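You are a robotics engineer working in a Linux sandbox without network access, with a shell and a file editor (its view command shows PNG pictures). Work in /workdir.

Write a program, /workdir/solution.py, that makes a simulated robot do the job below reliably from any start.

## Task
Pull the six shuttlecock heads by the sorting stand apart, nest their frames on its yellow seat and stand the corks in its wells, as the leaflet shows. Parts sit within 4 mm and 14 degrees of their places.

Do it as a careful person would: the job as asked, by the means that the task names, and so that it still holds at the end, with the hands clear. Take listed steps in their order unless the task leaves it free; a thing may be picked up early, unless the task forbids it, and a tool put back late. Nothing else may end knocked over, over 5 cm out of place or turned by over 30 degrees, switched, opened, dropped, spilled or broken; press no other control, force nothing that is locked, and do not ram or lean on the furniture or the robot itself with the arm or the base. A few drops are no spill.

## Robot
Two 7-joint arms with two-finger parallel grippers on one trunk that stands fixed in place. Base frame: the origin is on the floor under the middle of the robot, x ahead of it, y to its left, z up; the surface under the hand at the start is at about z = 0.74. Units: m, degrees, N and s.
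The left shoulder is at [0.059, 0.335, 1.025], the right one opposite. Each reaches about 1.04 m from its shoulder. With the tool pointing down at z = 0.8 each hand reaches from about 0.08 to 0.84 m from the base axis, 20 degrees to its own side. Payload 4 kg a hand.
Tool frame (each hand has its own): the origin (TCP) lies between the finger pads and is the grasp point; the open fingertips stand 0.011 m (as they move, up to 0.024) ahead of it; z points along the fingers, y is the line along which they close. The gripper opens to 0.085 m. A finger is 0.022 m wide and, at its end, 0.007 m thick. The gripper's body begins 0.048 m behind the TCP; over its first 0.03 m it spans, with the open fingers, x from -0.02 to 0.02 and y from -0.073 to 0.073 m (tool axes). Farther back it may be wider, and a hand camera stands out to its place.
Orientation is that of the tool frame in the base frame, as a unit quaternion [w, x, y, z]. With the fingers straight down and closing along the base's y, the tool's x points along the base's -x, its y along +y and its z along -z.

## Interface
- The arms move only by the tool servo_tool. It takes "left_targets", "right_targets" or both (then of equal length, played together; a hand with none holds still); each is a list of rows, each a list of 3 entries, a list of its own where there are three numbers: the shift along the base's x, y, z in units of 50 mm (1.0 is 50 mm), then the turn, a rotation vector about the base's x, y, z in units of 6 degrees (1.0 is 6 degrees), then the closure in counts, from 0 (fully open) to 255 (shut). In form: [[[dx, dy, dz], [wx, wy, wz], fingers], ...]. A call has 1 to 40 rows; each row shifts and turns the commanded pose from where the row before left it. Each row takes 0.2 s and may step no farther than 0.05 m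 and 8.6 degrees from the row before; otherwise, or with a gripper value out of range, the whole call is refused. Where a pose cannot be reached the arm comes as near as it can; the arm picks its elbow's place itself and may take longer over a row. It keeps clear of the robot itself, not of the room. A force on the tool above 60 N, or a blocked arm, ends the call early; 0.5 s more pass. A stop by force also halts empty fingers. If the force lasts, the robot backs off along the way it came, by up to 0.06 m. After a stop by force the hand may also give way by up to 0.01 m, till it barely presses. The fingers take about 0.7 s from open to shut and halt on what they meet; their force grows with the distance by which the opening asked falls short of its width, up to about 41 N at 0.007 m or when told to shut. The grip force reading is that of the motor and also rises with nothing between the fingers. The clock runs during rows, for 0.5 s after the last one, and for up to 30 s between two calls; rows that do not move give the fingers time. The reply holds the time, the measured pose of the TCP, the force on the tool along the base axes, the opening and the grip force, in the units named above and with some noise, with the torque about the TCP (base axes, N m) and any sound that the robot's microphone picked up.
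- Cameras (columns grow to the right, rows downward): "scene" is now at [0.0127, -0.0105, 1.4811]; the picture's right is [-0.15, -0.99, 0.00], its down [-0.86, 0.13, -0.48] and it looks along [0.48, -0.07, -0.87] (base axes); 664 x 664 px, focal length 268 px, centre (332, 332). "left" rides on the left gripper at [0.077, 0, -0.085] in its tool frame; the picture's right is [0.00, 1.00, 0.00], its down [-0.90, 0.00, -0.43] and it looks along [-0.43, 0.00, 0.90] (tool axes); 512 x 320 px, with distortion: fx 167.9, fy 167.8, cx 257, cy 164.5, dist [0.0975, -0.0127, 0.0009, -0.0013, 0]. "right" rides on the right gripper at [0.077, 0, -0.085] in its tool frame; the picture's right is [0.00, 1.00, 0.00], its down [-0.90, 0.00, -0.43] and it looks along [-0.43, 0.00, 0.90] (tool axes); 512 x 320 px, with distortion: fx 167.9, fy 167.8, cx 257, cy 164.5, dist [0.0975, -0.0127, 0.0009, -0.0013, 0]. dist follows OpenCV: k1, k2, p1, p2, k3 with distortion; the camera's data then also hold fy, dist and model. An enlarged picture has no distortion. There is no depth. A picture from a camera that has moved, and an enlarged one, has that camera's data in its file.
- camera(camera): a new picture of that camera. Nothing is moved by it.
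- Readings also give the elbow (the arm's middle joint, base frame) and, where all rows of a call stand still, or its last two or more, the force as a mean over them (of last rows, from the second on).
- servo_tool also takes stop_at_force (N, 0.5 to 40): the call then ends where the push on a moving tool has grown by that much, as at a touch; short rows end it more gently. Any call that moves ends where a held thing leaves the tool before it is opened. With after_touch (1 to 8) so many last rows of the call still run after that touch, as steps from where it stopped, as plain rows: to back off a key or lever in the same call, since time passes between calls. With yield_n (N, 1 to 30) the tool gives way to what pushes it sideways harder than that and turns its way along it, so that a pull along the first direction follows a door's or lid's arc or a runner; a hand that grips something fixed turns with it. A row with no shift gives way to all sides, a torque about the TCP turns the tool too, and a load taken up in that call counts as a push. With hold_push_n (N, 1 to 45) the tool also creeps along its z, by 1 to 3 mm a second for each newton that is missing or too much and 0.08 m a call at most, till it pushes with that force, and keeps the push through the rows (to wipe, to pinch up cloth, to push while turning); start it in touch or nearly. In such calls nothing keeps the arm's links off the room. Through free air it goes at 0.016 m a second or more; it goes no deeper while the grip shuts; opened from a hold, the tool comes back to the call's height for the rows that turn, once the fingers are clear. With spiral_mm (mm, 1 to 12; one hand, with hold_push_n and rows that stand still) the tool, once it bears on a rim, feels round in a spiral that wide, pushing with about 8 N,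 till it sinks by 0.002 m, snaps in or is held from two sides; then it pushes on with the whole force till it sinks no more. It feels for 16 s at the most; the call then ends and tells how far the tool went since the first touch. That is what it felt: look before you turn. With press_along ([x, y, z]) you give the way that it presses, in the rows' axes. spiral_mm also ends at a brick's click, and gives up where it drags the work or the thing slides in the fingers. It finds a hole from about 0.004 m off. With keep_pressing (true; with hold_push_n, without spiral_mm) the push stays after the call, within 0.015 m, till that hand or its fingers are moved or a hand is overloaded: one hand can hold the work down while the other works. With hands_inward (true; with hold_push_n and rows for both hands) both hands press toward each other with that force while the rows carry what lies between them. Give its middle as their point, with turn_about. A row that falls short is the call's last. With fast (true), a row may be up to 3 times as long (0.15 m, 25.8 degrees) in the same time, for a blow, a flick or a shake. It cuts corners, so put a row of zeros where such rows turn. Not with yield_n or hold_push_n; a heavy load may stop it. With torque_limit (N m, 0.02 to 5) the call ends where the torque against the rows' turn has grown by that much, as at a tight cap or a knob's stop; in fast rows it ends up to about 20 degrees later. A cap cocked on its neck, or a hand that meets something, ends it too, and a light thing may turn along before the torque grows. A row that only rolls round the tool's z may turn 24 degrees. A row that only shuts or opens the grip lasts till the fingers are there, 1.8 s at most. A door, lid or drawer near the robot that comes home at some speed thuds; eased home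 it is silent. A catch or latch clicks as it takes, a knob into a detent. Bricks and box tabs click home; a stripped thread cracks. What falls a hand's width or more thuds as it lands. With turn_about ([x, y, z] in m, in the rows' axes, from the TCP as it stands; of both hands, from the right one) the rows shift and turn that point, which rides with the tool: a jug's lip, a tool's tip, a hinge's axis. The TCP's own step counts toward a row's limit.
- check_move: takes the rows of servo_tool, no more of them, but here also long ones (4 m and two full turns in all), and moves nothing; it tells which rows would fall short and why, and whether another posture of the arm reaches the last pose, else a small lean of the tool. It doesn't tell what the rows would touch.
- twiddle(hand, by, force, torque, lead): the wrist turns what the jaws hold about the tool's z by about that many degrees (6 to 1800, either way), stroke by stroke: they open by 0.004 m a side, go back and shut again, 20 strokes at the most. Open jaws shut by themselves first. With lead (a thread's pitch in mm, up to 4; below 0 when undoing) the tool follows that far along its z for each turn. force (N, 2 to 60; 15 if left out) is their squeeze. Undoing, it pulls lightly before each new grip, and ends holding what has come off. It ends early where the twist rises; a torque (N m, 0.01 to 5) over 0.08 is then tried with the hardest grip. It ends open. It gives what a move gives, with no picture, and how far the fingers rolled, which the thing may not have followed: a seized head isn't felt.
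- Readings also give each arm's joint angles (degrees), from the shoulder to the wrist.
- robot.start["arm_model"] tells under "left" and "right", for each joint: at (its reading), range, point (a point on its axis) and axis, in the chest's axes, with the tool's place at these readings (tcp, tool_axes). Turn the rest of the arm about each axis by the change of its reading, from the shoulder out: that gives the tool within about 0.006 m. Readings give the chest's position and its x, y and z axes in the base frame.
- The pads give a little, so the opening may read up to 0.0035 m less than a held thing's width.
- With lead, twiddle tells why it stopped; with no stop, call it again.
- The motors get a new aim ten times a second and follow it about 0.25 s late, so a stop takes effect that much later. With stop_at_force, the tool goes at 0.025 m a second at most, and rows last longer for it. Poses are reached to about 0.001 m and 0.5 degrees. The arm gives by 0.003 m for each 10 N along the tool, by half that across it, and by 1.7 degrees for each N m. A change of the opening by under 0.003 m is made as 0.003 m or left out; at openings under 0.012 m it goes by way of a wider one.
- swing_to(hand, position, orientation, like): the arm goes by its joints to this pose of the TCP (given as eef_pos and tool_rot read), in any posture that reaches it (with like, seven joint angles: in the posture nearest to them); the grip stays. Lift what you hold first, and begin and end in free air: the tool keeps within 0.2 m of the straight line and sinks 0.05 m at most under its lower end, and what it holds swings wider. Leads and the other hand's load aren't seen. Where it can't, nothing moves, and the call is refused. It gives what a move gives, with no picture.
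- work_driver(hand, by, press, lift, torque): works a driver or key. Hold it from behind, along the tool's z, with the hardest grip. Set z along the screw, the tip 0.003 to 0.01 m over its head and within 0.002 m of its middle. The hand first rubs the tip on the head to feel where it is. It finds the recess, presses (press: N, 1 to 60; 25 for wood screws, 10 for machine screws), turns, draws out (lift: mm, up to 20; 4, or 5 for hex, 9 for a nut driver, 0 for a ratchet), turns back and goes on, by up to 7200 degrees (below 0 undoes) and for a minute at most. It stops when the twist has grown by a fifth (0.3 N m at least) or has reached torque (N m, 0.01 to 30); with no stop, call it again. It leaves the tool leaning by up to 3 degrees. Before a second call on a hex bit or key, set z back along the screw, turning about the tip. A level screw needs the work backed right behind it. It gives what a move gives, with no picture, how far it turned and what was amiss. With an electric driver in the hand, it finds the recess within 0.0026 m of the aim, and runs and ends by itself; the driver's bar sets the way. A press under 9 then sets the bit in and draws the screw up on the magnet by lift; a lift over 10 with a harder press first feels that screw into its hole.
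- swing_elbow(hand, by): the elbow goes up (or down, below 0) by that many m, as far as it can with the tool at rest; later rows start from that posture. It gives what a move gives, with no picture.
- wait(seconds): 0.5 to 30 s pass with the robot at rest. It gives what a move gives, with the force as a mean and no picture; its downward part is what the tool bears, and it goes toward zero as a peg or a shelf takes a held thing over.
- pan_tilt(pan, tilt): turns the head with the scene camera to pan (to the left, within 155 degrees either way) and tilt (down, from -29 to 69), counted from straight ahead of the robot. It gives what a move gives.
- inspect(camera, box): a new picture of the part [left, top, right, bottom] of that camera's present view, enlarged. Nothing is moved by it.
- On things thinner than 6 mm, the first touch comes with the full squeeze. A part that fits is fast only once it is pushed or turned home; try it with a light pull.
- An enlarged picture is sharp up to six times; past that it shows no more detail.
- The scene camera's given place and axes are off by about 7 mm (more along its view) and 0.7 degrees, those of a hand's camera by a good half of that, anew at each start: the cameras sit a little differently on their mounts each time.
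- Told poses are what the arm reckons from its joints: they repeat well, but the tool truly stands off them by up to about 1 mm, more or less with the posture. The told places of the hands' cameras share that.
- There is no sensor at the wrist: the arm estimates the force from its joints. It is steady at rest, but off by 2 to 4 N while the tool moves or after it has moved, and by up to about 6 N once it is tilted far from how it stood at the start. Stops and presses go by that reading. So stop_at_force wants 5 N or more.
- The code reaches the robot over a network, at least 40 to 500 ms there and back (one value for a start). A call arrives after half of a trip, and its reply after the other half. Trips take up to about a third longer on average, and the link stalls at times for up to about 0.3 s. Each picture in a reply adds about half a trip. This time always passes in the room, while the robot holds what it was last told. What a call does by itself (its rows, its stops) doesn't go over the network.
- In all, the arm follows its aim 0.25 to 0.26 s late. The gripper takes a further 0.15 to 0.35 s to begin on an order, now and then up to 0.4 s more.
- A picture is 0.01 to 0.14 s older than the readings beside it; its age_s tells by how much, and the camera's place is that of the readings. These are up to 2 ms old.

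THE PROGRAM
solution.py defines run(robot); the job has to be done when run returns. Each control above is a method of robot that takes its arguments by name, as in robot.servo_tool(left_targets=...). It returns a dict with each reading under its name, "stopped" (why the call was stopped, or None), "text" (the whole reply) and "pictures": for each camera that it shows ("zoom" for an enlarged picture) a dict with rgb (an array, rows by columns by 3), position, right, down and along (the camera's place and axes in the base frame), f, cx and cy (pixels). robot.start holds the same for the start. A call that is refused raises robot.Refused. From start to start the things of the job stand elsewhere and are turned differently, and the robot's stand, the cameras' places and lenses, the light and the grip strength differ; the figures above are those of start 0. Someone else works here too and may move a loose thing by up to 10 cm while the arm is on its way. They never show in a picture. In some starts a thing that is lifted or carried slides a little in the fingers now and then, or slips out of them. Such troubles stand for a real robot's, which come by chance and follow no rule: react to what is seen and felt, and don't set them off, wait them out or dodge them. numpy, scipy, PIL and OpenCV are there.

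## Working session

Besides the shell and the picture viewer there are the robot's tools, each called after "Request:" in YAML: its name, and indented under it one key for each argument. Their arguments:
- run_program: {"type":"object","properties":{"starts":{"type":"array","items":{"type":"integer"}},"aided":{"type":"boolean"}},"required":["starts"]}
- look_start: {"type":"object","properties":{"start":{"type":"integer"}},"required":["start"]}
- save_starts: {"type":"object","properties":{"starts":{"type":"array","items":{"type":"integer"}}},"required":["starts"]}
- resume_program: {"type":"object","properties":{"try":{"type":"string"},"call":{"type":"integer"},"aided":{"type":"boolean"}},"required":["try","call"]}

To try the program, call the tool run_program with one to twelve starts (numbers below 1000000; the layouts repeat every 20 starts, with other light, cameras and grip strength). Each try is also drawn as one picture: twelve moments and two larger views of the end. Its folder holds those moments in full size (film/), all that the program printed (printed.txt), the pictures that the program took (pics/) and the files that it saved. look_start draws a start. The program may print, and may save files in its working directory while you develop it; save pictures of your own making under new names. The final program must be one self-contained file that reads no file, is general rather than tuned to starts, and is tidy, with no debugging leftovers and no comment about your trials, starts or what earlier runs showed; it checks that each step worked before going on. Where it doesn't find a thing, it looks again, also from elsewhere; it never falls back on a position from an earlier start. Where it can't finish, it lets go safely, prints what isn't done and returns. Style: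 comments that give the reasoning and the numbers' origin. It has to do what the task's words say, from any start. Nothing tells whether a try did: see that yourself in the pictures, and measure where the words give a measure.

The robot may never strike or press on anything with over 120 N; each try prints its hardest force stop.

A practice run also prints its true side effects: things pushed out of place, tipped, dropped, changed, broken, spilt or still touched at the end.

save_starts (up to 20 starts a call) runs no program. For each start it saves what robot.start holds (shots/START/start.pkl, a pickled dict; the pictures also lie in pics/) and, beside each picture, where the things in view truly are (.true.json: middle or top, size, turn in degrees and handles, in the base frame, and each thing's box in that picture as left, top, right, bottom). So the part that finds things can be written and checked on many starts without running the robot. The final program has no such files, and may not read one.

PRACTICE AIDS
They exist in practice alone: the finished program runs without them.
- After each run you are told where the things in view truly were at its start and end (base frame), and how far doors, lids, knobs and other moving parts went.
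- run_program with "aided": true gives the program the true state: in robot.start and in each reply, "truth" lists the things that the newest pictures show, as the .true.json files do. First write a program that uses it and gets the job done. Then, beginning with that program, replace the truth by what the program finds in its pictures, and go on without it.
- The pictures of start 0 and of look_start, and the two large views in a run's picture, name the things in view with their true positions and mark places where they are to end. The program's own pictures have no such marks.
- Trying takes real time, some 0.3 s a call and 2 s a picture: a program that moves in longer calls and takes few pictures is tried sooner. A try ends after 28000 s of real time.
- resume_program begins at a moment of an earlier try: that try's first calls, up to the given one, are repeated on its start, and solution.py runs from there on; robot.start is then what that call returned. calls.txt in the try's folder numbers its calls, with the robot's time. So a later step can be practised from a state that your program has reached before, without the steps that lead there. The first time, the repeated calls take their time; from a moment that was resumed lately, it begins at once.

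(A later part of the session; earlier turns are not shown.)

```bash
cd /workdir/dev; sed -n 1,400p src/d_job.py
```

```text
# --------------------------------------------------------------------------------------- job

SEEN = 0.45           # share of its outline that a part must show to be believed
PLAY = 0.01           # the fingers open this much wider than a part, which is located to 2 mm
ASKEW = 10            # on the stand's ledges a part may rest this much less regularly
STAND_OFF = 0.06      # from here a hand's camera sees a part clear of the open fingers
HAND_GAP = 0.22       # between the hands, in y: each camera stands out by 0.106
PLATE_TOP = TABLE + PLATE_HEIGHT * MM


# A place to grip: how far along the part's axis it is, and how wide the part is there.
CORK_SITE, HEAD_SITE, HEAD_RING_SITE = (0.0165, 0.026), (0.012, 0.026), (0.056, 0.039)
RING_SITE, DISC_SITE = (0.038, 0.039), (0.008, 0.026)


def grip_poses(part, purpose):
    """Each way to take a part for this purpose: a cost, the tool's pose and the width gripped.

    The fingers always close across the part's axis. Styles are given as (flip, lean): unflipped,
    the camera is on the side of the part's foot, and a positive lean brings the hand toward its
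    top. Shorter bites (how far the tips pass the site) and a roll about the part's axis serve to
    get past whatever is beside it.
    """
    sites, bites = [{"head": HEAD_SITE, "cork": CORK_SITE, "frame": RING_SITE}[part.kind]], (5.5, 2.5)
    if part.kind == "frame" and part.rest == 180:       # its ring lies on the table
        sites = [DISC_SITE]
    if purpose == "pull":
        # The frame's side stays free for the other hand.
        styles, bites = [(0, 0), (0, 10), (0, -10), (0, -20)], (8, 5.5, 3)
    elif purpose == "turn":
        # The turn is shared between taking and setting down, so the hand never comes near
        # lying flat. What stands on its head is laid on its side first.
        by = part.tilt - (90 if part.rest == 180 else 0)
        styles = [(0, 0.56 * by), (180, -0.44 * by), (0, 0.65 * by), (180, -0.38 * by),
                  (180, -0.52 * by)]
    elif purpose == "move":
        styles = [(flip, lean) for lean in (0, 20, -20, 35, -35) for flip in (0, 180)]
        if part.kind == "head" and part.rest == 82:
            sites.append(HEAD_RING_SITE)
    else:
        styles = [(0, 0)]
        if part.kind == "cork":
            bites = (0.5,)              # the tips then stay 4 mm above a well's rim
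    if part.rest % 180:
        aspects = [(bearing(part.axis), roll) for roll in (0, 10, -10, 20, -20, 30, -30)]
    else:
        aspects = [(heading, 0) for heading in range(0, 360, 15)]
    for (rank, (flip, lean)), (heading, roll) in itertools.product(enumerate(styles), aspects):
        R = turned(roll * part.axis) @ pointing_down(heading + flip, lean)
        for (station, width), bite in itertools.product(sites, bites):
            tcp = part.p + station * part.axis + (bite * MM - fingertip(width)) * R[:, 2]
            yield 0.3 * rank + 0.6 * (bites[0] - bite) + abs(roll) / 6, Pose(R, tcp), width


def slant(held):
    """The lean of the tool at which a held part is upright."""
    return np.degrees(np.arctan2(held.axis[0], -held.axis[2]))


def carrying(held, R, spot):
    """The tool's pose with these axes that has a held part on this spot."""
    return Pose(R, (Pose(R, np.zeros(3)) @ held).drop_to(spot))


def holding(held, tilt, yaw, spot):
    """The tool's pose, at this yaw, that has a held part in this tilt on this spot, or None."""
    lean = slant(held) - np.copysign(tilt, slant(held))
    if not LEANS[0] <= lean <= LEANS[1]:
        return None
    R = pointing_down(yaw, lean)
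    return carrying(held, R if tilt else turned(shortest_turn(R @ held.axis, UP)) @ R, spot)


def facing_away(hand, position, turn=0):
    """The tool straight down here, this far turned from the middle of its last joint."""
    return Pose(pointing_down(bearing(SHOULDER[hand] - position) + turn), position)


class Sorter:
    """Keeps track of the parts and does the job step by step."""

    def __init__(self, robot):
        self.rig = Rig(robot)
        self.stand = self.table = None
        self.heights = self.ceiling = None      # maps: of the things, and for travel above them
        self.loose = []                         # parts that are not yet sorted
        self.nested = []                        # frames on the seat, from the bottom up
        self.wells = [None] * COUNT             # the cork in each well
        self.held = {}                          # hand: its part, in the tool's axes
        self.setbacks = 0                       # since the last step that worked
        self.lost = 0                           # parts that a search has failed to find
        self.finished = False
        self.random = np.random.default_rng(0)

    # ---- the stand and the cameras

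    def find_stand(self):
        for hand in SIDE:
            self.rig.move(hand, [self.home(hand)], step=0.05)
        for pan, tilt in ((0, 60), (30, 55), (-30, 55), (0, 40)):
            picture = self.rig.turn_head(pan, tilt)
            stand = picture.find_stand()
            if stand:
                self.stand = Thing("stand", turned(bearing(stand.R[:, 0]) * UP),
                                   picture.at_height(picture.project(stand.p), PLATE_TOP))
                return
        raise Setback("the stand is nowhere to be seen")

    @property
    def stand_middle(self):
        return self.stand.points(MM * corners(PLATE)).mean(0)

    def viewpoint(self, hand, target, turn):
        """A pose from which the hand's camera has the whole stand in view around this target."""
        toward = unit((SHOULDER[hand] - target) * [1, 1, 0])
        views = [(back, facing_away(hand, target + 0.16 * UP + back * toward, turn))
                 for back in (0.02, 0.06, 0.1, 0.14, 0.18)]
        return min(views, key=lambda view: view[0] / 0.04 + strain(hand, view[1]))[1]

    def calibrate(self):
        """Finds the stand's place together with the mounting errors of the three cameras.

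        The stand is level and lies on the table. A hand sees it from two opposite sides, where
        an error of its camera shifts it in opposite ways; the scene camera then follows.
        """
        self.map_table().settle()
        self.update_heights()
        marks = MM * np.vstack([corners(PLATE), corners(PLATE) + WELL_HEIGHT * UP])
        sightings = []

        def sight(camera):
            picture = self.rig.look_over(camera, self.stand.points(1.3 * marks))
            stand = picture.find_stand()
            if stand:
                sightings.append((camera, picture.camera,
                                  unit((picture.camera.inverse() @ stand).points(marks))))
            return stand is not None

        sight("scene")
        for hand in SIDE:
            good = 0
            for turn in (90, -90, 0, 135, -135):
                self.hover(hand, self.viewpoint(hand, self.stand_middle, turn))
                good += sight(hand)
                if good == 2:
                    break
            else:
                raise Setback(f"the {hand} camera does not find the stand")
            self.go_home(hand)

        def unpack(x):
            fixes = {camera: Pose(turned(fix[3:]), fix[:3] * MM)
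                     for camera, fix in zip(("scene", *SIDE), x[3:].reshape(3, 6))}
            return Thing("stand", turned(x[2] * UP), [x[0] * MM, x[1] * MM, PLATE_TOP]), fixes

        def misfit(x):
            # The mountings are good to 7 mm (more along the view) and 0.7 degrees, those on the
            # hands to half of that; a mark is good to 0.4 mm.
            stand, fixes = unpack(x)
            errors = [(x[3:].reshape(3, 6) / np.outer([1, 0.6, 0.6], [6, 6, 12, 0.5, 0.5, 0.5])).ravel()]
            for camera, place, rays in sightings:
                q = ((place @ fixes[camera]).inverse() @ stand).points(marks)
                errors.append(np.cross(q, rays).ravel() / (0.4 * MM))
            return np.concatenate(errors)

        start = [*self.stand.p[:2] / MM, bearing(self.stand.R[:, 0])] + [0] * 18
        self.stand, self.rig.correction = unpack(least_squares(misfit, start).x)

    # ---- the parts

    @property
    def sorted_parts(self):
        return self.nested + [cork for cork in self.wells if cork]

    def map_table(self):
        # The heads lie within 0.35 m of the stand, and may be moved by another 0.1 m.
        view = self.stand_middle + [[-0.12, 0.46, 0], [-0.12, -0.46, 0], [-0.32, 0, 0]]
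        self.table = Table(self.rig.look_over("scene", view), self.stand)
        return self.table

    def update_heights(self, but=None):
        parts = self.loose + self.sorted_parts
        self.heights = self.table.heights([part for part in parts if part is not but])
        # Travel keeps 12 mm above all within half a row's length, and always above a frame.
        tops = cv2.dilate(self.table.heights(parts), disc(0.022))
        self.ceiling = np.maximum(tops, TABLE + 0.04) + 0.012

    def missing(self, kind):
        """How many of this kind are not accounted for; a head counts as one of each."""
        if kind == "head":
            return min(self.missing("frame"), self.missing("cork"))
        return COUNT - sum(part.kind in (kind, "head") for part in self.loose + self.sorted_parts)

    def discover(self, table, camera):
        """Fits a part to each pale patch on the map that no known part explains."""
        for part in self.loose + self.sorted_parts:
            table.explain(part)
        table.pale &= np.linalg.norm(table.CELLS - self.stand_middle, axis=-1) < 0.48
        close_up = None
        while True:
            # Frames are mostly holes, so pale cells within 8 mm count as one patch.
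            _, labels = cv2.connectedComponents(np.uint8(grown(table.pale, 0.004)))
            areas = np.bincount(labels[table.pale], minlength=1) * (table.CELL / MM) ** 2
            if areas.max() < 120:       # square mm; the least that a part shows is twice that
                return
            patch = labels == np.argmax(areas)
            patch &= np.linalg.norm(table.CELLS - table.CELLS[patch][0], axis=-1) < 0.08
            spots = table.CELLS[::2, ::2][patch[::2, ::2]] * [1, 1, 0] + TABLE * UP
            if close_up is None or not close_up.shows(spots + lattice(0.031, 0.03)[:, None]).all():
                close_up = self.rig.look(camera, spots.mean(0), 0.18)      # about sixfold
            part, score = close_up.find_part(spots)
            rivals = [known for known in self.loose if known.overlaps(part)]
            if (part.match > SEEN and (table.shadow(part.skin) & table.pale).any()
                    and all(close_up.rate(known)[1] < score for known in rivals)):
                self.loose = [known for known in self.loose if known not in rivals] + [part]
                table.explain(part)
            else:
                table.pale &= ~patch

    def check_stand(self):
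        """Strikes off the sorted parts that no view shows in place."""
        def views():
            yield self.rig.look("scene", self.stand_middle, 0.18)
            for turn in (90, -90):
                yield self.look_down(self.stand_middle, turn)[1]

        doubtful, pictures = self.nested[-1:] + [cork for cork in self.wells if cork], []
        for picture in views() if doubtful else ():
            pictures.append(picture)
            doubtful = [part for part in doubtful if not picture.confirms(part)]
            if not doubtful:
                break
        self.wells = [None if cork in doubtful else cork for cork in self.wells]
        while self.nested and not any(picture.confirms(self.nested[-1]) for picture in pictures):
            self.nested.pop()

    def survey(self):
        """Brings the map and the lists of parts up to date, with both hands out of view."""
        self.go_home(*SIDE)
        self.check_stand()
        self.go_home(*SIDE)
        table = self.map_table()
        known = [table.picture.rate(part)[0] for part in self.loose]
        self.loose = [part for part in known if part.match > SEEN]
        self.discover(table, "scene")
        # A part that shows only faintly is still believed in, unless it has turned up elsewhere.
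        self.take_stock(self.loose + [part for part in known if part.match <= SEEN])

    def take_stock(self, candidates):
        """Keeps the best seen of these as the loose parts, up to the number that there are."""
        self.loose = []
        for part in sorted(candidates, key=lambda part: -part.match):
            if self.missing(part.kind) > 0 and not any(map(part.overlaps, self.loose)):
                self.loose.append(part)
                self.table.explain(part)
        self.table.settle()
        self.update_heights()

    def look_down(self, target, turn=0):
        """The nearer hand, and a picture from its camera of the table around this target."""
        hand = min(SIDE, key=lambda hand: np.linalg.norm(target - SHOULDER[hand]))
        self.go_home(OTHER[hand])
        self.hover(hand, self.viewpoint(hand, target, turn))
        return hand, self.rig.look(hand, target, 0.15)

    def search_stand(self, picture):
        """Looks for a part that has fallen onto the stand, or of itself into the stack."""
        if self.missing("frame") > 0 and picture.confirms(self.goal("frame")):
            self.nested.append(self.goal("frame"))
        spots = self.table.CELLS[::2, ::2][self.table.plate[::2, ::2]] * [1, 1, 0]
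        for part in self.loose + self.sorted_parts:
            spots = spots[np.linalg.norm((spots - part.middle)[:, :2], axis=1) > 0.022]
        part, _ = max((picture.find_part(spots + (PLATE_TOP + height * MM) * UP, ASKEW)
                       for height in (0, WELL_HEIGHT / 2, WELL_HEIGHT)), key=lambda fit: fit[1])
        if part.match > SEEN:
            self.loose.append(part)

    def search(self):
        """Looks for missing parts with the hand cameras: on the stand first, then around it."""
        for x, y, turn in ((0, 0, 90), (0, 0, -90), (-0.1, 0.24, 0), (-0.1, -0.24, 0),
                           (-0.17, 0, 0), (0.04, 0.26, 0), (0.04, -0.26, 0)):
            hand, picture = self.look_down(self.stand_middle + [x, y, 0], turn)
            if x or y:
                self.discover(Table(picture, self.stand), hand)
            else:
                self.search_stand(picture)
            self.take_stock(self.loose)
            if self.missing("frame") + self.missing("cork") == 0:
                break
        self.go_home(*SIDE)

    def look_closely(self, hand, tool, part):
        """Finds the part again, from behind the pose in which it is to be gripped."""
        self.rig.opening[hand] = FULL_OPENING
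        self.hover(hand, tool.shifted(-STAND_OFF * tool.axis))
        picture = self.rig.look(hand, part.middle, 0.05)
        spot = np.append(part.middle[:2], part.skin[:, 2].min())
        askew = self.on_stand(part) and part.tilt > 0
        found, _ = picture.find_part(spot + lattice(0.016, 0.002), ASKEW if askew else 1)
        self.loose.remove(part)
        if found.match < SEEN:
            raise Setback(f"the {part.kind} is no longer where it was")
        self.loose.append(found)
        return found

    def examine(self, hand, camera=None):
        """Measures how the part sits in the fingers, between which it can slide and swivel."""
        if not self.has_part(hand):
            raise Setback(f"the {hand} hand lost its part")
        tool = self.rig.pose(hand)
        part, pad = tool @ self.held[hand], tool.points([0, 0, 0.017])
        picture = self.rig.look(camera or hand, part.middle, 0.042)
        picture.jaws = tool.R[:, 1]
        swivels = [turned(angle * tool.R[:, 1]) for angle in range(-40, 41, 4)]
        guess, _ = picture.best_of([part.at(R @ part.R, pad + R @ (part.p - pad)) for R in swivels],
                                   lattice(0.0125, 0.002, tool.R[:, 0], tool.axis), 1.5 * MM, 24)

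        def off_centre(thing):
            held = tool.inverse() @ thing
            return np.array([held.axis[1] / np.radians(2), held.middle[1] / MM])

        def within(mm, degrees):
            return lambda thing: np.append(off_centre(thing), near(part, mm, degrees)(thing))

        # It is taken to have slid only if that fits clearly better than its staying put.
        (stayed, score), (slid, slid_score) = (picture.refine(part, within(1, 3)),
                                               picture.refine(guess, within(4, 30)))
        self.held[hand] = tool.inverse() @ (slid if slid_score > score + 8 else stayed)
        return max(score, slid_score)

    # ---- moving about

    def home(self, hand):
        """Beside the scene camera's view, and above everything on the table."""
        return facing_away(hand, np.array([0.43, SIDE[hand] * 0.48, 1.03]))

    def go_home(self, *hands):
        for hand in hands:
            if np.linalg.norm(self.rig.pose(hand).p - self.home(hand).p) > 0.02:
                self.hover(hand, self.home(hand))
                self.rig.untangle(hand, self.home(hand))

    def clearance(self, tool, skin, heights):
        points = tool.points(skin)
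        return np.min(points[:, 2] - self.table.value(heights, points))

    def route(self, hand, goal):
        """Up, across and down again, to the goal or as low above it as travel is safe."""
        if hand in self.held:
            width = self.rig.width(hand)
            skin = np.vstack([hand_skin(width, width), self.held[hand].skin])
        else:
            skin = hand_skin(0.026, FULL_OPENING)
        here = self.rig.pose(hand)
        safe = [tool.p[2] - self.clearance(tool, skin, self.ceiling)
                for tool in [here] + self.rig.sweep(hand, here, goal)]
        route = [here.raised_to(max(safe)), goal.raised_to(max(safe)), goal.raised_to(safe[-1])]
        if route[1].p[2] - route[2].p[2] < 0.01:
            route.pop()
        return route if route[0].p[2] > here.p[2] + 2 * MM else route[1:]

    def hover(self, hand, goal):
        self.rig.move(hand, self.route(hand, goal), step=0.035 if hand in self.held else 0.048)

    def fits(self, hand, tool, skin):
        """Whether the hand, with this skin, can be at this pose among the things."""
        return strain(hand, tool) < np.inf and self.clearance(tool, skin, self.heights) > 1.5 * MM

    def reachable(self, hand, *tools):
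        return self.rig.can_follow(hand, self.route(hand, tools[0]) + list(tools))

    def effort(self, hand, tool):
        """The strain at a pose, plus a little for the turn that it takes to get there."""
        by = wrap(attitude(tool)[1] - attitude(self.rig.pose(hand))[1])
        return strain(hand, tool) + abs(by) / 150

    def ranked(self, options):
        """Sorts by the cost in front; after a setback, chance makes for a different attempt."""
        spread = 2 * self.setbacks
        return sorted(options, key=lambda option: option[0] + spread * self.random.random())

    # ---- taking a part

    def grips(self, part, purpose, hands=SIDE):
        """The hand, tool pose and width of each grip that can take this part, the easiest first."""
        options = [(cost + self.effort(hand, tool), hand, tool, width)
                   for cost, tool, width in grip_poses(part, purpose) for hand in hands]
        return ((hand, tool, width) for _, hand, tool, width in self.ranked(options)
                if self.fits(hand, tool, hand_skin(width, width + PLAY)))

    def plan_grip(self, part, purpose, hands=SIDE):
        self.update_heights(but=part)
        if purpose == "sort":
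            above = self.goal(part.kind).p + 0.1 * UP
            hands = [hand for hand in hands if strain(hand, facing_away(hand, above)) < np.inf]
        for hand, tool, width in itertools.islice(self.grips(part, purpose, hands), 12):
            if self.reachable(hand, tool.shifted(-STAND_OFF * tool.axis), tool):
                return hand, tool, width
        return None
```

```bash
cd /workdir/dev; sed -n 400,720p src/d_job.py; cat debug.py; cat inj.py
```

```text
    def take(self, hand, tool, width, part):
        self.rig.opening[hand] = width + PLAY
        self.hover(hand, tool)
        self.rig.feel(hand, tool, -UP, force=8, slow=0.006)
        if self.rig.pose(hand).p[2] > tool.p[2] + 2.5 * MM:
            raise Setback(f"the fingers met something above the {part.kind}")
        self.rig.set_fingers(hand, 0)
        if not -4 * MM < self.rig.width(hand) - width < (9 if part.rest == 180 else 3) * MM:
            self.rig.set_fingers(hand, width + PLAY)
            raise Setback(f"the fingers missed the {part.kind}")
        self.loose.remove(part)
        self.held[hand] = self.rig.pose(hand).inverse() @ part

    # ---- setting a part down

    def aim(self, hand, place, skin):
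        """The tool's pose for a place, if that is clear of the things and of the other hand."""
        tool, other = holding(self.held[hand], *place), self.rig.pose(OTHER[hand])
        if not tool or (other.p[2] < 1.0 and SIDE[hand] * (tool.p - other.p)[1] < HAND_GAP):
            return None
        # If the fingertips would land first, the part is let go from up to 5 mm higher.
        tool = tool.shifted(np.clip(TABLE + 2 * MM - tool.points(skin)[:, 2].min(), 0, 5 * MM) * UP)
        return tool if self.fits(hand, tool, skin) else None

    def line_up(self, hand, places):
        """Brings the held part above the first of places() that works; returns the pose there.

        A place is the part's tilt, the tool's yaw and the spot that the part is to rest on.
        """
        width = self.rig.width(hand)
        skin, place = hand_skin(width, width + PLAY), None
        for _ in range(4):
            tool = place and self.aim(hand, place, skin)
            if not tool:
                options = ((place, self.aim(hand, place, skin)) for place in places())
                options = itertools.islice((option for option in options if option[1]), 12)
                place, tool = next((option for option in options
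                                    if self.reachable(hand, option[1])), (None, None))
            if not tool:
                raise Setback(f"there is no place for the {self.held[hand].kind}")
            self.hover(hand, tool)
            before = self.held[hand]
            self.examine(hand)
            tool = self.aim(hand, place, skin)
            if tool and angle_between(self.held[hand].axis, before.axis) < 6:
                return tool
        raise Setback(f"the {self.held[hand].kind} does not stay put in the fingers")

    def set_down(self, hand, tool, too_high):
        """Lowers the held part to about this pose of the tool, by touch; returns the part."""
        width = self.rig.width(hand)
        # Aim too deep, but not so deep that the fingers would land.
        deeper = np.clip(self.clearance(tool, hand_skin(width, width), self.heights), 0, 12 * MM)
        self.rig.feel(hand, tool.shifted(-deeper * UP), -UP, force=6, slow=deeper + 0.01)
        if self.rig.pose(hand).p[2] > tool.p[2] + too_high:
            raise Setback(f"the {self.held[hand].kind} met something above its place")
        part = self.rig.pose(hand) @ self.held.pop(hand)
        self.rig.set_fingers(hand, width + PLAY)
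        return part

    def parking_places(self, hand):
        """Places on free table: upright if the grip allows it, else lying ready for the next grip."""
        held, table, here = self.held[hand], self.table, self.rig.pose(hand)
        spots = table.CELLS[::6, ::6].reshape(-1, 3) * [1, 1, 0] + TABLE * UP
        room = table.value(distance_within(table.free & (self.heights == TABLE)), spots)
        edge = table.value(distance_within(table.top), spots)
        usable = (room > (0.05 if held.kind == "head" else 0.036)) & (edge > 0.055)
        usable &= np.linalg.norm(spots - self.stand_middle, axis=1) < 0.36
        spots, room, edge = spots[usable], room[usable], edge[usable]
        # Best are spots with room, well in from the edge, near by and in reach of both hands.
        far = np.maximum(*(np.linalg.norm(spots - at, axis=1) for at in SHOULDER.values())) > 0.71
        cost = ((np.maximum(0.055 - room, 0) / 0.012) ** 2 + (np.maximum(0.09 - edge, 0) / 0.02) ** 2
                + np.linalg.norm(spots - here.p, axis=1) / 0.15 + 3 * far)
        tilts = {"cork": {0: 0, 79: 10, 92: 16}, "frame": {0: 0, 76: 10, 92: 16},
                 "head": {82: 0, 92: 6, 55: 12}}[held.kind]
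        options = []
        for (tilt, dislike), yaw in itertools.product(tilts.items(), range(0, 360, 20)):
            tool = holding(held, tilt, yaw, np.zeros(3))
            if not tool:
                continue
            part = tool @ held
            total = dislike + cost + self.effort(hand, tool.shifted(spots))
            if tilt:
                total += np.min([extra + strain(h, grip.shifted(spots)) for h in SIDE
                                 for extra, grip, _ in grip_poses(part, self.purpose(part))
                                 if extra < 1.3], axis=0)
            options += [(total[i], tilt, yaw, spots[i], part) for i in np.argsort(total)[:150:3]
                        if total[i] < np.inf]
        options = self.ranked(options)
        # The next grip must fit even if the part rolls by 3 mm; failing that, any place will do.
        for _, tilt, yaw, spot, part in options[:300]:
            if tilt == 0 or all(any(self.grips(part.shifted(spot + roll), self.purpose(part)))
                                for roll in 3 * MM * np.array([X, -X, Y, -Y])):
                yield tilt, yaw, spot
        yield from (option[1:4] for option in options)

    def park(self, hand):
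        tool = self.line_up(hand, lambda: self.parking_places(hand))
        part = self.set_down(hand, tool, too_high=6 * MM)
        spot = np.append(part.middle[:2], TABLE)
        self.loose.append(resting(part.kind, part.rest, bearing(part.axis), spot))
        self.update_heights()

    # ---- pulling a head apart

    def meeting_spot(self, hand, R):
        """Where the hands work at ease, above table that would catch a falling part."""
        spots = np.array([(x, y, TABLE) for x in np.arange(0.35, 0.53, 0.02)
                          for y in (0, 0.03, -0.03)])
        edge = self.table.value(distance_within(self.table.top), spots)
        room = self.table.value(distance_within(self.table.free), spots)
        effort = [strain(hand, carrying(self.held[hand], R, spot + 0.07 * UP)) for spot in spots]
        return spots[np.argmin(0.01 * np.array(effort) + 0.1 * spots[:, 0]
                               - np.minimum(edge, 0.14) - np.minimum(room, 0.07))]

    def pull_apart(self, hand):
        """The holding hand and its helper lean apart in a V; the helper draws the frame off."""
        helper, yaw = OTHER[hand], -90 * SIDE[hand]
        # Both lean equally, and the whole V tips away from the robot to keep the wrists bent.
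        R, leaning = (turned(22 * Y) @ pointing_down(yaw, way * slant(self.held[hand]) / 2)
                      for way in (1, -1))
        spot = self.meeting_spot(hand, R)

        def on_ring(back=0.0):
            head = self.rig.pose(hand) @ self.held[hand]
            ring = (FRAME_FOOT_IN_HEAD + RING_MIDDLE) * MM
            # The tips pass the ring by 7 mm; the camera is on the inside of the V.
            return Pose(turned(shortest_turn(leaning[:, 2], -head.axis)) @ leaning,
                        head.p + (ring + fingertip(0.039) - 0.007 + back) * head.axis)

        self.hover(hand, carrying(self.held[hand], R, spot + 0.07 * UP))
        self.rig.opening[helper] = 0.06
        self.hover(helper, on_ring(back=0.05))
        self.examine(hand, camera=helper)
        grip = on_ring()
        if self.held[hand].match < 0.3 or angle_between(grip.axis, leaning[:, 2]) > 20:
            raise Setback("the head sits askew in the fingers")
        self.rig.move(helper, [on_ring(back=0.025)], step=0.02)
        trouble = self.rig.feel(helper, grip, grip.axis, force=10, slow=0.004)
        if not trouble:
            self.rig.set_fingers(helper, 0)
            trouble = abs(self.rig.width(helper) - 0.039) > 3 * MM
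        if not trouble:
            head_in = {h: self.rig.pose(h).inverse() @ self.rig.pose(hand) @ self.held[hand]
                       for h in SIDE}
            # The stem is 5 mm long, but the arms give some 20 mm before it pops out.
            pull = self.rig.sweep(helper, grip, grip.shifted(-0.05 * grip.axis), step=0.004)
            self.rig.play(helper, pull)
            gripping = [h for h in SIDE if self.rig.width(h) > 0.015]
            drawn = (grip.p - self.rig.pose(helper).p) @ grip.axis
            trouble = len(gripping) == 2 and drawn < 0.04
        if trouble:
            self.rig.set_fingers(helper, 0.06)
            self.rig.move(helper, [grip.shifted(-0.06 * grip.axis)], step=0.02)
            raise Setback("the frame did not come off")
        cork, frame = head_in[hand], head_in[helper]
        self.held = {hand: Thing("cork", cork.R, cork.p),
                     helper: Thing("frame", frame.R, frame.p + FRAME_FOOT_IN_HEAD * MM * frame.axis)}
        if len(gripping) == 1:
            # One hand has slipped off: the other holds either its own part or the whole head.
            h = gripping[0]
            score, part = self.examine(h), self.held[h]
            self.held[h] = head_in[h]
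            if self.examine(h) < score:
                self.held[h] = part
        if len(gripping) < 2:
            raise Setback("a hand slipped off in the pull")
        self.hover(hand, Pose(pointing_down(yaw), spot + SIDE[hand] * (HAND_GAP + 0.01) * Y))
        self.park(helper)
        self.go_home(helper)
        self.park(hand)

    # ---- sorting

    def goal(self, kind):
        """The next frame or cork, as it is to stand."""
        if kind == "cork":
            foot = [*WELLS[self.wells.index(None)], 0]
        else:
            foot = [0, 0, FIRST_FRAME_FOOT + NEST_PITCH * len(self.nested)]
        return Thing(kind, np.eye(3), self.stand.points(MM * np.array(foot)))

    def sort(self, hand):
        """Puts the held part in its place on the stand; the next survey checks that it is there."""
        goal = self.goal(self.held[hand].kind)

        def places():
            tools = [(yaw, holding(self.held[hand], 0, yaw, goal.p)) for yaw in range(0, 360, 15)]
            options = [(self.effort(hand, tool), yaw) for yaw, tool in tools if tool]
            return ((0, yaw, goal.p) for _, yaw in self.ranked(options))

        # The fingertips come down right beside the top frame's ring, which is no wider than theirs.
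        self.update_heights(but=self.nested[-1] if goal.kind == "frame" and self.nested else None)
        tool = self.line_up(hand, places)
        self.update_heights()
        # What is left of the camera's error shifts the held part and the stand alike.
        picture = self.rig.look(hand, goal.p, 0.1)
        stand, _ = picture.refine(self.stand, near(self.stand, [1, 1, 0.1], 0.1))
        error = ((stand @ self.stand.inverse()).points(goal.p) - goal.p) * [1, 1, 0]
        self.set_down(hand, tool.shifted(error), too_high=3.5 * MM)
        if goal.kind == "frame":
            self.nested.append(goal)
        else:
            self.wells[self.wells.index(None)] = goal
        self.update_heights()

    # ---- the whole job

    def on_stand(self, part):
        return self.table.value(self.table.plate, part.middle)

    def purpose(self, part):
        """What has to be done next with a part."""
        if part.kind == "head":
            return "pull" if part.rest == 82 else "turn"
        if part.rest:
            return "turn"
        kinds = {other.kind for other in self.loose}
        early = "head" in kinds or (part.kind == "cork" and "frame" in kinds)
        return "move" if early else "sort"

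    def due(self):
        """The loose parts whose turn it is: strays and fallen ones, then heads, frames, corks."""
        def stage(part):
            if self.on_stand(part):
                return 0
            return 1 if self.purpose(part) == "turn" else 2 + ("head", "frame", "cork").index(part.kind)

        first = min(map(stage, self.loose))
        return [part for _, part in self.ranked((np.linalg.norm(part.p[:2]) / 0.1, part)
                                                for part in self.loose if stage(part) == first)]

    def tasks(self):
        """What is worth doing now. If a part can't be got at, it is moved, or else its neighbours."""
        due = self.due()
        yield from ((part, self.purpose(part)) for part in due)
        yield from ((part, "move") for part in due)
        yield from ((other, "move") for other in self.loose for part in due
                    if 0 < np.linalg.norm(other.middle - part.middle) < 0.09)

    def step(self):
        """Does one thing with one part."""
        for part, purpose in self.tasks():
            plan = self.plan_grip(part, purpose)
            if plan:
                break
        else:
            raise Setback(f"no hand can get at the {self.due()[0].kind}")
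        hand, tool, _ = plan
        seen = self.look_closely(hand, tool, part)
        if seen.kind != part.kind or angle_between(seen.axis, part.axis) > 30:
            return
        plan = self.plan_grip(seen, purpose, hands=[hand])
        if not plan:
            raise Setback(f"there is no room to grip the {seen.kind}")
        self.take(*plan, seen)
        {"pull": self.pull_apart, "sort": self.sort}.get(purpose, self.park)(hand)

    def has_part(self, hand):
        if self.rig.width(hand) < 0.015:
            self.held.pop(hand, None)
        return hand in self.held

    def let_go(self, hand):
        """Lowers the held part straight down until it touches, and opens the fingers there."""
        here, part = self.rig.pose(hand), self.rig.pose(hand) @ self.held.pop(hand)
        self.rig.feel(hand, here.shifted((TABLE - part.skin[:, 2].min()) * UP), -UP, force=6)
        self.rig.set_fingers(hand, self.rig.width(hand) + PLAY)

    def free_hands(self):
        """Sets down what is still held, after the empty hands have made way."""
        for hand in sorted(SIDE, key=self.has_part):
            for _ in range(3):
                if self.has_part(hand):
                    self.attempt(self.park, hand)
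            if self.has_part(hand):
                self.let_go(hand)
            self.go_home(hand)

    def attempt(self, action, *arguments):
        """Runs an action; True if it went through. A fit to a useless picture raises ValueError."""
        try:
            action(*arguments)
        except (Setback, ValueError, self.rig.robot.Refused) as setback:
            print(f"Setback: {setback}.")
            self.setbacks += 1
            return False
        return True

    def advance(self):
        """Looks at how things stand and takes the next step, if there is one."""
        self.free_hands()
        self.survey()
        missing = self.missing("frame") + self.missing("cork")
        if missing > self.lost or (missing and not self.loose):
            self.search()
        self.lost = self.missing("frame") + self.missing("cork")
        self.finished = not self.loose
        if self.loose:
            self.step()
            self.setbacks = 0

    def work(self):
        if not any(self.attempt(self.find_stand) and self.attempt(self.calibrate) for _ in range(3)):
            return
        for _ in range(70):             # 24 steps do the job if nothing goes wrong
            self.attempt(self.advance)
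            if self.finished or self.setbacks > 9:
                break
        self.attempt(self.free_hands)


def run(robot):
    sorter = Sorter(robot)
    sorter.work()
    frames, corks = COUNT - len(sorter.nested), sorter.wells.count(None)
    if frames or corks:
        print(f"Not done: {frames} of the frames are not nested, and {corks} of the wells are empty.")
    else:
        print("Done: six frames are nested on the seat, and a cork stands in each well.")


# ---- development only
import time as _time, traceback as _tb, pickle as _pk
np.set_printoptions(precision=1, suppress=True, linewidth=200)
def _d(t): return '%s m%s t%.0f h%.0f q%.2f'%(t.kind,(t.middle*1000).round(1) if t.kind!='stand' else (t.p*1000).round(1),t.tilt,bearing(t.axis),t.match)
_S={}
def _wrap(cls,name,after):
    f=getattr(cls,name)
    def g(self,*a,**k):
        r=f(self,*a,**k); after(self,r,*a,**k); return r
    setattr(cls,name,g)
def _T(rig): return 't%.0f'%rig.reading['time']
_wrap(Sorter,'calibrate',lambda s,r:print(_T(s.rig),'stand',s.stand.p*1000,'%.2f'%bearing(s.stand.R[:,0]),{k:(v.p*1000,Rotation.from_matrix(v.R).as_rotvec()*1000) for k,v in s.rig.correction.items()}))
def _sv(s,r):
    _S['n']=_S.get('n',0)+1
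    print(_T(s.rig),'SURVEY',_S['n'],' '.join('%s%d:%.2f'%(t.kind[0],t.rest,s.table.picture.rate(t)[0].match) for t in s.loose),'nested',len(s.nested),'wells',sum(c is not None for c in s.wells),' '.join(dict.fromkeys(_S.pop('conf',[]))))
    h=s.heights; im=cv2.applyColorMap(np.uint8(np.clip((h-TABLE)/0.12,0,1)**0.6*255),cv2.COLORMAP_JET); im[~s.table.top]//=3
    cv2.imwrite('map%02d.png'%_S['n'],im[::-1,::-1])
_wrap(Sorter,'survey',_sv)
def _lo(self,camera,points):
    reply=self.robot.inspect(camera=camera,box=self.box_around(camera,points)); _S['truth']=reply.get('truth'); _S['shot']=reply['pictures']['zoom']; _S['cam']=camera
    return Picture(reply['pictures']['zoom'],self.correction[camera])
Rig.look_over=_lo
def _true(t):
    T=_S.get('truth')
    if not T: return ''
    k='cork' if t.kind=='cork' else 'frame'; c=t.p+t.axis*{'cork':0.0115,'frame':0.02,'head':0.038}[t.kind]
    T=[x for x in T if x['name']=='used '+k]
    if not T: return 'TRUE none'
    x=min(T,key=lambda x:np.linalg.norm(np.array(x['centre'])-c)); e=(c-x['centre'])*1000; dt=t.tilt-x.get('tilt',0)
    return ('TRUE' if np.abs(e).max()<2 and abs(dt)<4 else 'TRUE!!')+' e%s dt%.0f'%(e,dt)
def _dump(s,what,**k):
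    _S['k']=_S.get('k',0)+1; pk=lambda t:(getattr(t,'kind',None),t.R,t.p)
    _pk.dump(dict(shot=_S['shot'],cam=_S['cam'],corr=pk(s.rig.correction[_S['cam']]),truth=_S['truth'],**{a:pk(b) for a,b in k.items()}),open('%s%03d.pkl'%(what,_S['k']),'wb')); return '#%d'%_S['k']
def _J(s,hand): return 'J%s P%s'%(np.array(s.rig.reading[hand+'_joint angles']).round().astype(int),(np.array(posture(hand,s.rig.pose(hand)))*[100,1,1,1]).round().astype(int))
_wrap(Sorter,'look_closely',lambda s,r,hand,tool,part:print('  close',hand,_d(r),'d',(r.middle-part.middle)*1000,'%.0f'%angle_between(r.axis,part.axis),_true(r)))
_wrap(Sorter,'take',lambda s,r,hand,tool,width,part:print('  take',hand,'lean %.0f roll %.0f'%(angle_between(tool.axis,-UP),np.degrees(np.arcsin(tool.R[2,1]))),'w',s.rig.width(hand),_J(s,hand)))
_ex=Sorter.examine
def _examine(s,hand,camera=None):
    b=s.held.get(hand); r=_ex(s,hand,camera); a=s.held[hand]
    print('  exam',hand,a.kind,'d',(a.middle-b.middle)*1000,'ang %.1f q%.2f'%(angle_between(a.axis,b.axis),a.match),_true(s.rig.pose(hand)@a),_dump(s,'exam',tool=s.rig.pose(hand),held=b),_J(s,hand),_J(s,camera) if camera else ''); return r
Sorter.examine=_examine
_ut=Rig.untangle
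def _untangle(s,hand,pose):
    j=s.reading[hand+'_joint angles']
    if abs(j[4])>40 or j[5]<30: print('   HOME posture',hand,j)
    _ut(s,hand,pose)
Rig.untangle=_untangle
_pl=Rig.play
def _play(s,hand,poses,**k):
    r=_pl(s,hand,poses,**k); t=s.reading['text']
    extra=[l for l in t.split('\n') if l.startswith('heard')]
    if 'changed by as much' in (r or ''): _S.setdefault('stops',[]).append(round(float((poses[-1].p-s.pose(hand).p)[2]*1000),1))
    elif r or extra: print('    ',hand,'stop:',(r or '')[:120],extra,'left',(poses[-1].p-s.pose(hand).p)*1000,'F',s.reading[hand+'_wrist_force'])
    return r
Rig.play=_play
_cf=Rig.can_follow
def _can(s,hand,route):
    r=_cf(s,hand,route)
    if not r: print('    unreachable',hand,route[-1].p*1000,np.array(posture(hand,route[-1])),'lean %.0f strain %.1f'%(angle_between(route[-1].axis,-UP),strain(hand,route[-1])))
    return r
Rig.can_follow=_can
_wrap(Sorter,'set_down',lambda s,r,hand,*a,**k:print('  down',hand,_d(r),'low %.1f'%(r.skin[:,2].min()*1000),'lean %.0f'%angle_between(s.rig.pose(hand).axis,-UP),_S.pop('stops',None)))
def _conf(pic,r,part):
    if part.kind=='frame':
        f=pic.best_of([Thing('stack',part.R,part.p)],lattice(0.0026,0.0005),0.8*MM,48)[0]; _S.setdefault('conf',[]).append('%sF%.2f'%(_S['cam'][0],f.match))
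    else:
        g,_=pic.best_of([part],lattice(0.0045,0.001),MM,24); f,_=pic.refine(g,near(part,[3,3,0.3],10)); _S.setdefault('conf',[]).append('%sC%.2f/%.0f/%.1f'%(_S['cam'][0],f.match,f.tilt,np.linalg.norm(f.middle-part.middle)*1000))
    if not r: print('  NOT CONFIRMED',_S['conf'][-1],_dump(_S['sorter'],'conf',part=part))
_wrap(Picture,'confirms',_conf)
_wrap(Sorter,'__init__',lambda s,r,robot:_S.update(sorter=s))
_wrap(Sorter,'search',lambda s,r:print('  SEARCHED',[_d(t) for t in s.loose if s.on_stand(t)],s.missing('frame'),s.missing('cork')))
_mv=Rig.move
def _move(s,hand,route,**k):
    a=s.pose(hand); j=s.reading[hand+'_joint angles']
    try: _mv(s,hand,route,**k)
    except Setback as e:
        if 'short' in str(e):
            err=route[-1].inverse()@s.pose(hand)
            print('    SHORT',hand,'from',a.p*1000,j,'to',route[-1].p*1000,attitude(route[-1]),np.array(posture(hand,route[-1])),'err',err.p*1000,np.degrees(Rotation.from_matrix(err.R).as_rotvec()),s.reading[hand+'_joint angles'])
        raise
Rig.move=_move
_at=Sorter.attempt
def _attempt(s,action,*a):
    def g(*a):
        try: action(*a)
        except ValueError: print(_tb.format_exc()); raise
    return _at(s,g,*a)
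Sorter.attempt=_attempt
_run=run
_log=open('log.txt','w'); _print=print
def print(*a):
    _print(*a,file=_log,flush=True)
    if str(a[0]).startswith(('Setback','Done','Not done','Traceback','cpu')): _print(*[str(x)[-300:] for x in a])
def run(robot):
    t=_time.process_time()
    try: _run(robot)
    except Exception: print(_tb.format_exc())
    print('cpu %.0f'%(_time.process_time()-t))

# ---- fault injection (development only)
import random as _rnd
_R=_rnd.Random(); _I=dict(n=0,p=dict(head=0.15,frame=0.12,cork=0.08,sortframe=0.25,sortcork=0.25),max=7)
def _seed(s,r,robot): _R.seed(int(robot.start['left_eef_pos'][0]*1e5)+7)
_wrap(Sorter,'__init__',_seed)
_so=Sorter.sort
def _sort(s,hand):
    _I['sort']=True
    try: _so(s,hand)
    finally: _I['sort']=False
Sorter.sort=_sort
_hv=Sorter.hover
def _hover(s,hand,goal):
    if hand in s.held and _I['n']<_I['max']:
        k=('sort' if _I.get('sort') else '')+s.held[hand].kind
        if _R.random()<_I['p'][k]:
            _I['n']+=1
            poses=s.rig.through(hand,s.route(hand,goal),step=0.02); f=_R.uniform(0.5,1.2) if _I.get('sort') else _R.uniform(0.1,1.1)
            s.rig.play(hand,poses[:max(1,int(f*len(poses)))])
            print('INJECT drop',k,hand,_d(s.rig.pose(hand)@s.held[hand])); _print('INJECT',k,'%.2f'%f)
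            s.rig.set_fingers(hand,s.rig.width(hand)+0.012); s.rig.set_fingers(hand,0)
            raise Setback('injected slip')
    _hv(s,hand,goal)
Sorter.hover=_hover
```

```bash
cd /workdir; ls; ls tries 2>/dev/null | tail -20; cat dev/rep.py; cat dev/ed.py
```

```text
dev
pics
runs
shots
solution.py
start0
import sys,glob,re,os
for d in sorted(glob.glob('/workdir/runs/%s_start*'%sys.argv[1]),key=lambda d:int(d.split('start')[1])):
    f=d+'/log.txt'
    if not os.path.exists(f): print(d,'no log'); continue
    L=open(f).read().split('\n'); print('==',os.path.basename(d),'surveys',sum('SURVEY' in l for l in L),[l.split()[0] for l in L if 'SURVEY' in l][-1:], L[-3][:40],L[-2])
    for i,l in enumerate(L):
        if re.search('Setback|SHORT|HOME|NOT CONF|SEARCHED|Traceback|Error|stop:'+('|TRUE!!|unreach' if len(sys.argv)>2 else ''),l) and "['heard: pop']" not in l: print('  ',i+1,l.strip()[:200])
def sub(f,a,b,n=1):
    s=open(f).read(); assert s.count(a)>=1,(f,a); open(f,'w').write(s.replace(a,b,n))
def between(f,a,b,new):
    s=open(f).read(); i=s.index(a); j=s.index(b,i) if b else len(s); open(f,'w').write(s[:i]+new+s[j:])
B='src/b_vision.py'; D='src/d_job.py'; C='src/c_robot.py'; A='src/a_geometry.py'
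```

```bash
cd /workdir; head -30 runs/019_start77007/log.txt | cut -c1-330; echo; grep -c SURVEY runs/019_start*/log.txt; grep SURVEY runs/019_start20/log.txt | cut -c1-200
```

```text
    SHORT left from [ 429.4  480.  1030.4] [117.1, -17.8, 129.8, 95.2, 14.3, 73.5, -11.1] to [458.7 -32.5 908. ] (array([ 0., -0.,  0.]), np.float64(-132.59899516111423)) [ 0.6  0.  64.  90. ] err [ 47.5 -45.8 -16.4] [-0.2 -0.2  2.8] [175.3, -59.8, 93.5, 88.9, 59.7, 87.2, -127.2]
Setback: the left hand fell short of its pose.
    SHORT left from [ 430.9  479.2 1030.5] [113.8, -64.9, 60.7, 95.1, 59.8, 113.7, -63.7] to [458.5 -32.6 908. ] (array([ 0., -0.,  0.]), np.float64(-132.6223300903611)) [ 0.6 -0.  64.  90. ] err [ 46.  -49.4 -16. ] [0.1 0.  3.6] [175.5, -60.6, 92.3, 89.4, 60.5, 88.5, -127.7]
Setback: the left hand fell short of its pose.
    SHORT left from [ 431.5  478.4 1029.8] [114.6, -65.8, 59.9, 95.0, 60.4, 114.9, -64.6] to [458.6 -32.5 908. ] (array([ 0., -0.,  0.]), np.float64(-132.60255038060447)) [ 0.6  0.  64.  90. ] err [ 47.3 -45.4 -16. ] [-0.3 -0.1  3. ] [175.3, -61.8, 90.9, 88.9, 61.8, 89.4, -128.4]
Setback: the left hand fell short of its pose.
Not done: 6 of the frames are not nested, and 6 of the wells are empty.
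cpu 2

runs/019_start1025/log.txt:25
runs/019_start104/log.txt:70
runs/019_start123408/log.txt:25
runs/019_start20/log.txt:25
runs/019_start400009/log.txt:25
runs/019_start41/log.txt:25
runs/019_start5026/log.txt:25
runs/019_start62/log.txt:25
runs/019_start654310/log.txt:26
runs/019_start77007/log.txt:0
runs/019_start83/log.txt:25
runs/019_start999011/log.txt:25
t42 SURVEY 1 h82:0.85 h82:0.70 h82:0.70 h82:0.60 h82:0.66 h82:0.56 nested 0 wells 0 
t109 SURVEY 2 c79:0.94 h82:0.85 h82:0.70 h82:0.69 f0:0.59 h82:0.64 h82:0.56 nested 0 wells 0 
t142 SURVEY 3 h82:0.84 c0:0.82 h82:0.71 h82:0.69 h82:0.64 f0:0.60 h82:0.56 nested 0 wells 0 
t206 SURVEY 4 c79:0.91 h82:0.85 c0:0.82 h82:0.70 h82:0.70 f0:0.60 h82:0.56 f0:0.50 nested 0 wells 0 
t239 SURVEY 5 h82:0.85 c0:0.82 c0:0.82 h82:0.71 h82:0.69 f0:0.60 h82:0.57 f0:0.50 nested 0 wells 0 
t305 SURVEY 6 c79:0.96 c0:0.82 c0:0.81 h82:0.71 h82:0.69 f0:0.63 f0:0.60 h82:0.56 f0:0.50 nested 0 wells 0 
t340 SURVEY 7 c0:0.82 c0:0.82 c0:0.78 h82:0.71 h82:0.69 f0:0.63 f0:0.60 h82:0.56 f0:0.50 nested 0 wells 0 
t401 SURVEY 8 c0:0.82 c0:0.82 c0:0.78 c79:0.77 h82:0.71 f0:0.64 f0:0.63 f0:0.60 h82:0.56 f0:0.49 nested 0 wells 0 
t432 SURVEY 9 c0:0.82 c0:0.82 c0:0.78 c0:0.78 h82:0.71 f0:0.64 f0:0.63 f0:0.60 h82:0.56 f0:0.49 nested 0 wells 0 
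t495 SURVEY 10 c79:0.97 c0:0.82 c0:0.82 c0:0.79 c0:0.78 h82:0.71 f0:0.64 f0:0.59 f0:0.62 f0:0.60 f0:0.49 nested 0 wells 0 
t527 SURVEY 11 c0:0.84 c0:0.82 c0:0.82 c0:0.79 c0:0.78 h82:0.70 f0:0.64 f0:0.63 f0:0.59 f0:0.59 f0:0.50 nested 0 wells 0 
t595 SURVEY 12 c79:0.96 c0:0.85 c0:0.82 c0:0.82 c0:0.79 c0:0.78 f0:0.64 f0:0.63 f0:0.60 f0:0.59 f0:0.50 f0:0.47 nested 0 wells 0 
t626 SURVEY 13 c0:0.85 c0:0.82 c0:0.82 c0:0.80 c0:0.78 c0:0.78 f0:0.64 f0:0.63 f0:0.60 f0:0.59 f0:0.50 f0:0.47 nested 0 wells 0 
t651 SURVEY 14 c0:0.85 c0:0.82 c0:0.82 c0:0.80 c0:0.78 c0:0.77 f0:0.63 f0:0.60 f0:0.59 f0:0.50 f0:0.47 nested 1 wells 0 sF0.85
t674 SURVEY 15 c0:0.85 c0:0.82 c0:0.82 c0:0.80 c0:0.79 c0:0.77 f0:0.63 f0:0.60 f0:0.59 f0:0.50 nested 2 wells 0 sF0.78
t696 SURVEY 16 c0:0.85 c0:0.82 c0:0.82 c0:0.80 c0:0.79 c0:0.77 f0:0.63 f0:0.59 f0:0.59 nested 3 wells 0 sF0.81
t719 SURVEY 17 c0:0.85 c0:0.82 c0:0.82 c0:0.80 c0:0.78 c0:0.77 f0:0.63 f0:0.59 nested 4 wells 0 sF0.84
t743 SURVEY 18 c0:0.85 c0:0.82 c0:0.82 c0:0.80 c0:0.79 c0:0.77 f0:0.63 nested 5 wells 0 sF0.85
t767 SURVEY 19 c0:0.85 c0:0.82 c0:0.82 c0:0.80 c0:0.79 c0:0.77 nested 6 wells 0 sF0.86
t795 SURVEY 20 c0:0.85 c0:0.82 c0:0.82 c0:0.80 c0:0.78 nested 6 wells 1 sF0.86 sC0.93/4/0.6
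t821 SURVEY 21 c0:0.85 c0:0.82 c0:0.80 c0:0.78 nested 6 wells 2 sF0.86 sC0.93/4/0.6 sC0.91/3/0.5
t849 SURVEY 22 c0:0.85 c0:0.82 c0:0.79 nested 6 wells 3 sF0.87 sC0.93/4/0.5 sC0.90/3/0.4 sC0.92/3/0.5
t874 SURVEY 23 c0:0.85 c0:0.79 nested 6 wells 4 sF0.86 sC0.93/4/0.4 sC0.90/3/0.5 sC0.91/3/0.3 sC0.94/3/1.0
t902 SURVEY 24 c0:0.85 nested 6 wells 5 sF0.87 sC0.93/4/0.6 sC0.91/3/0.4 sC0.94/3/0.9 sC0.95/3/0.2
t928 SURVEY 25  nested 6 wells 6 sF0.86 sC0.93/4/0.6 sC0.91/3/0.5 sC0.90/3/0.4 sC0.94/3/1.0 sC0.94/2/0.3 sC0.93/3/0.4
```

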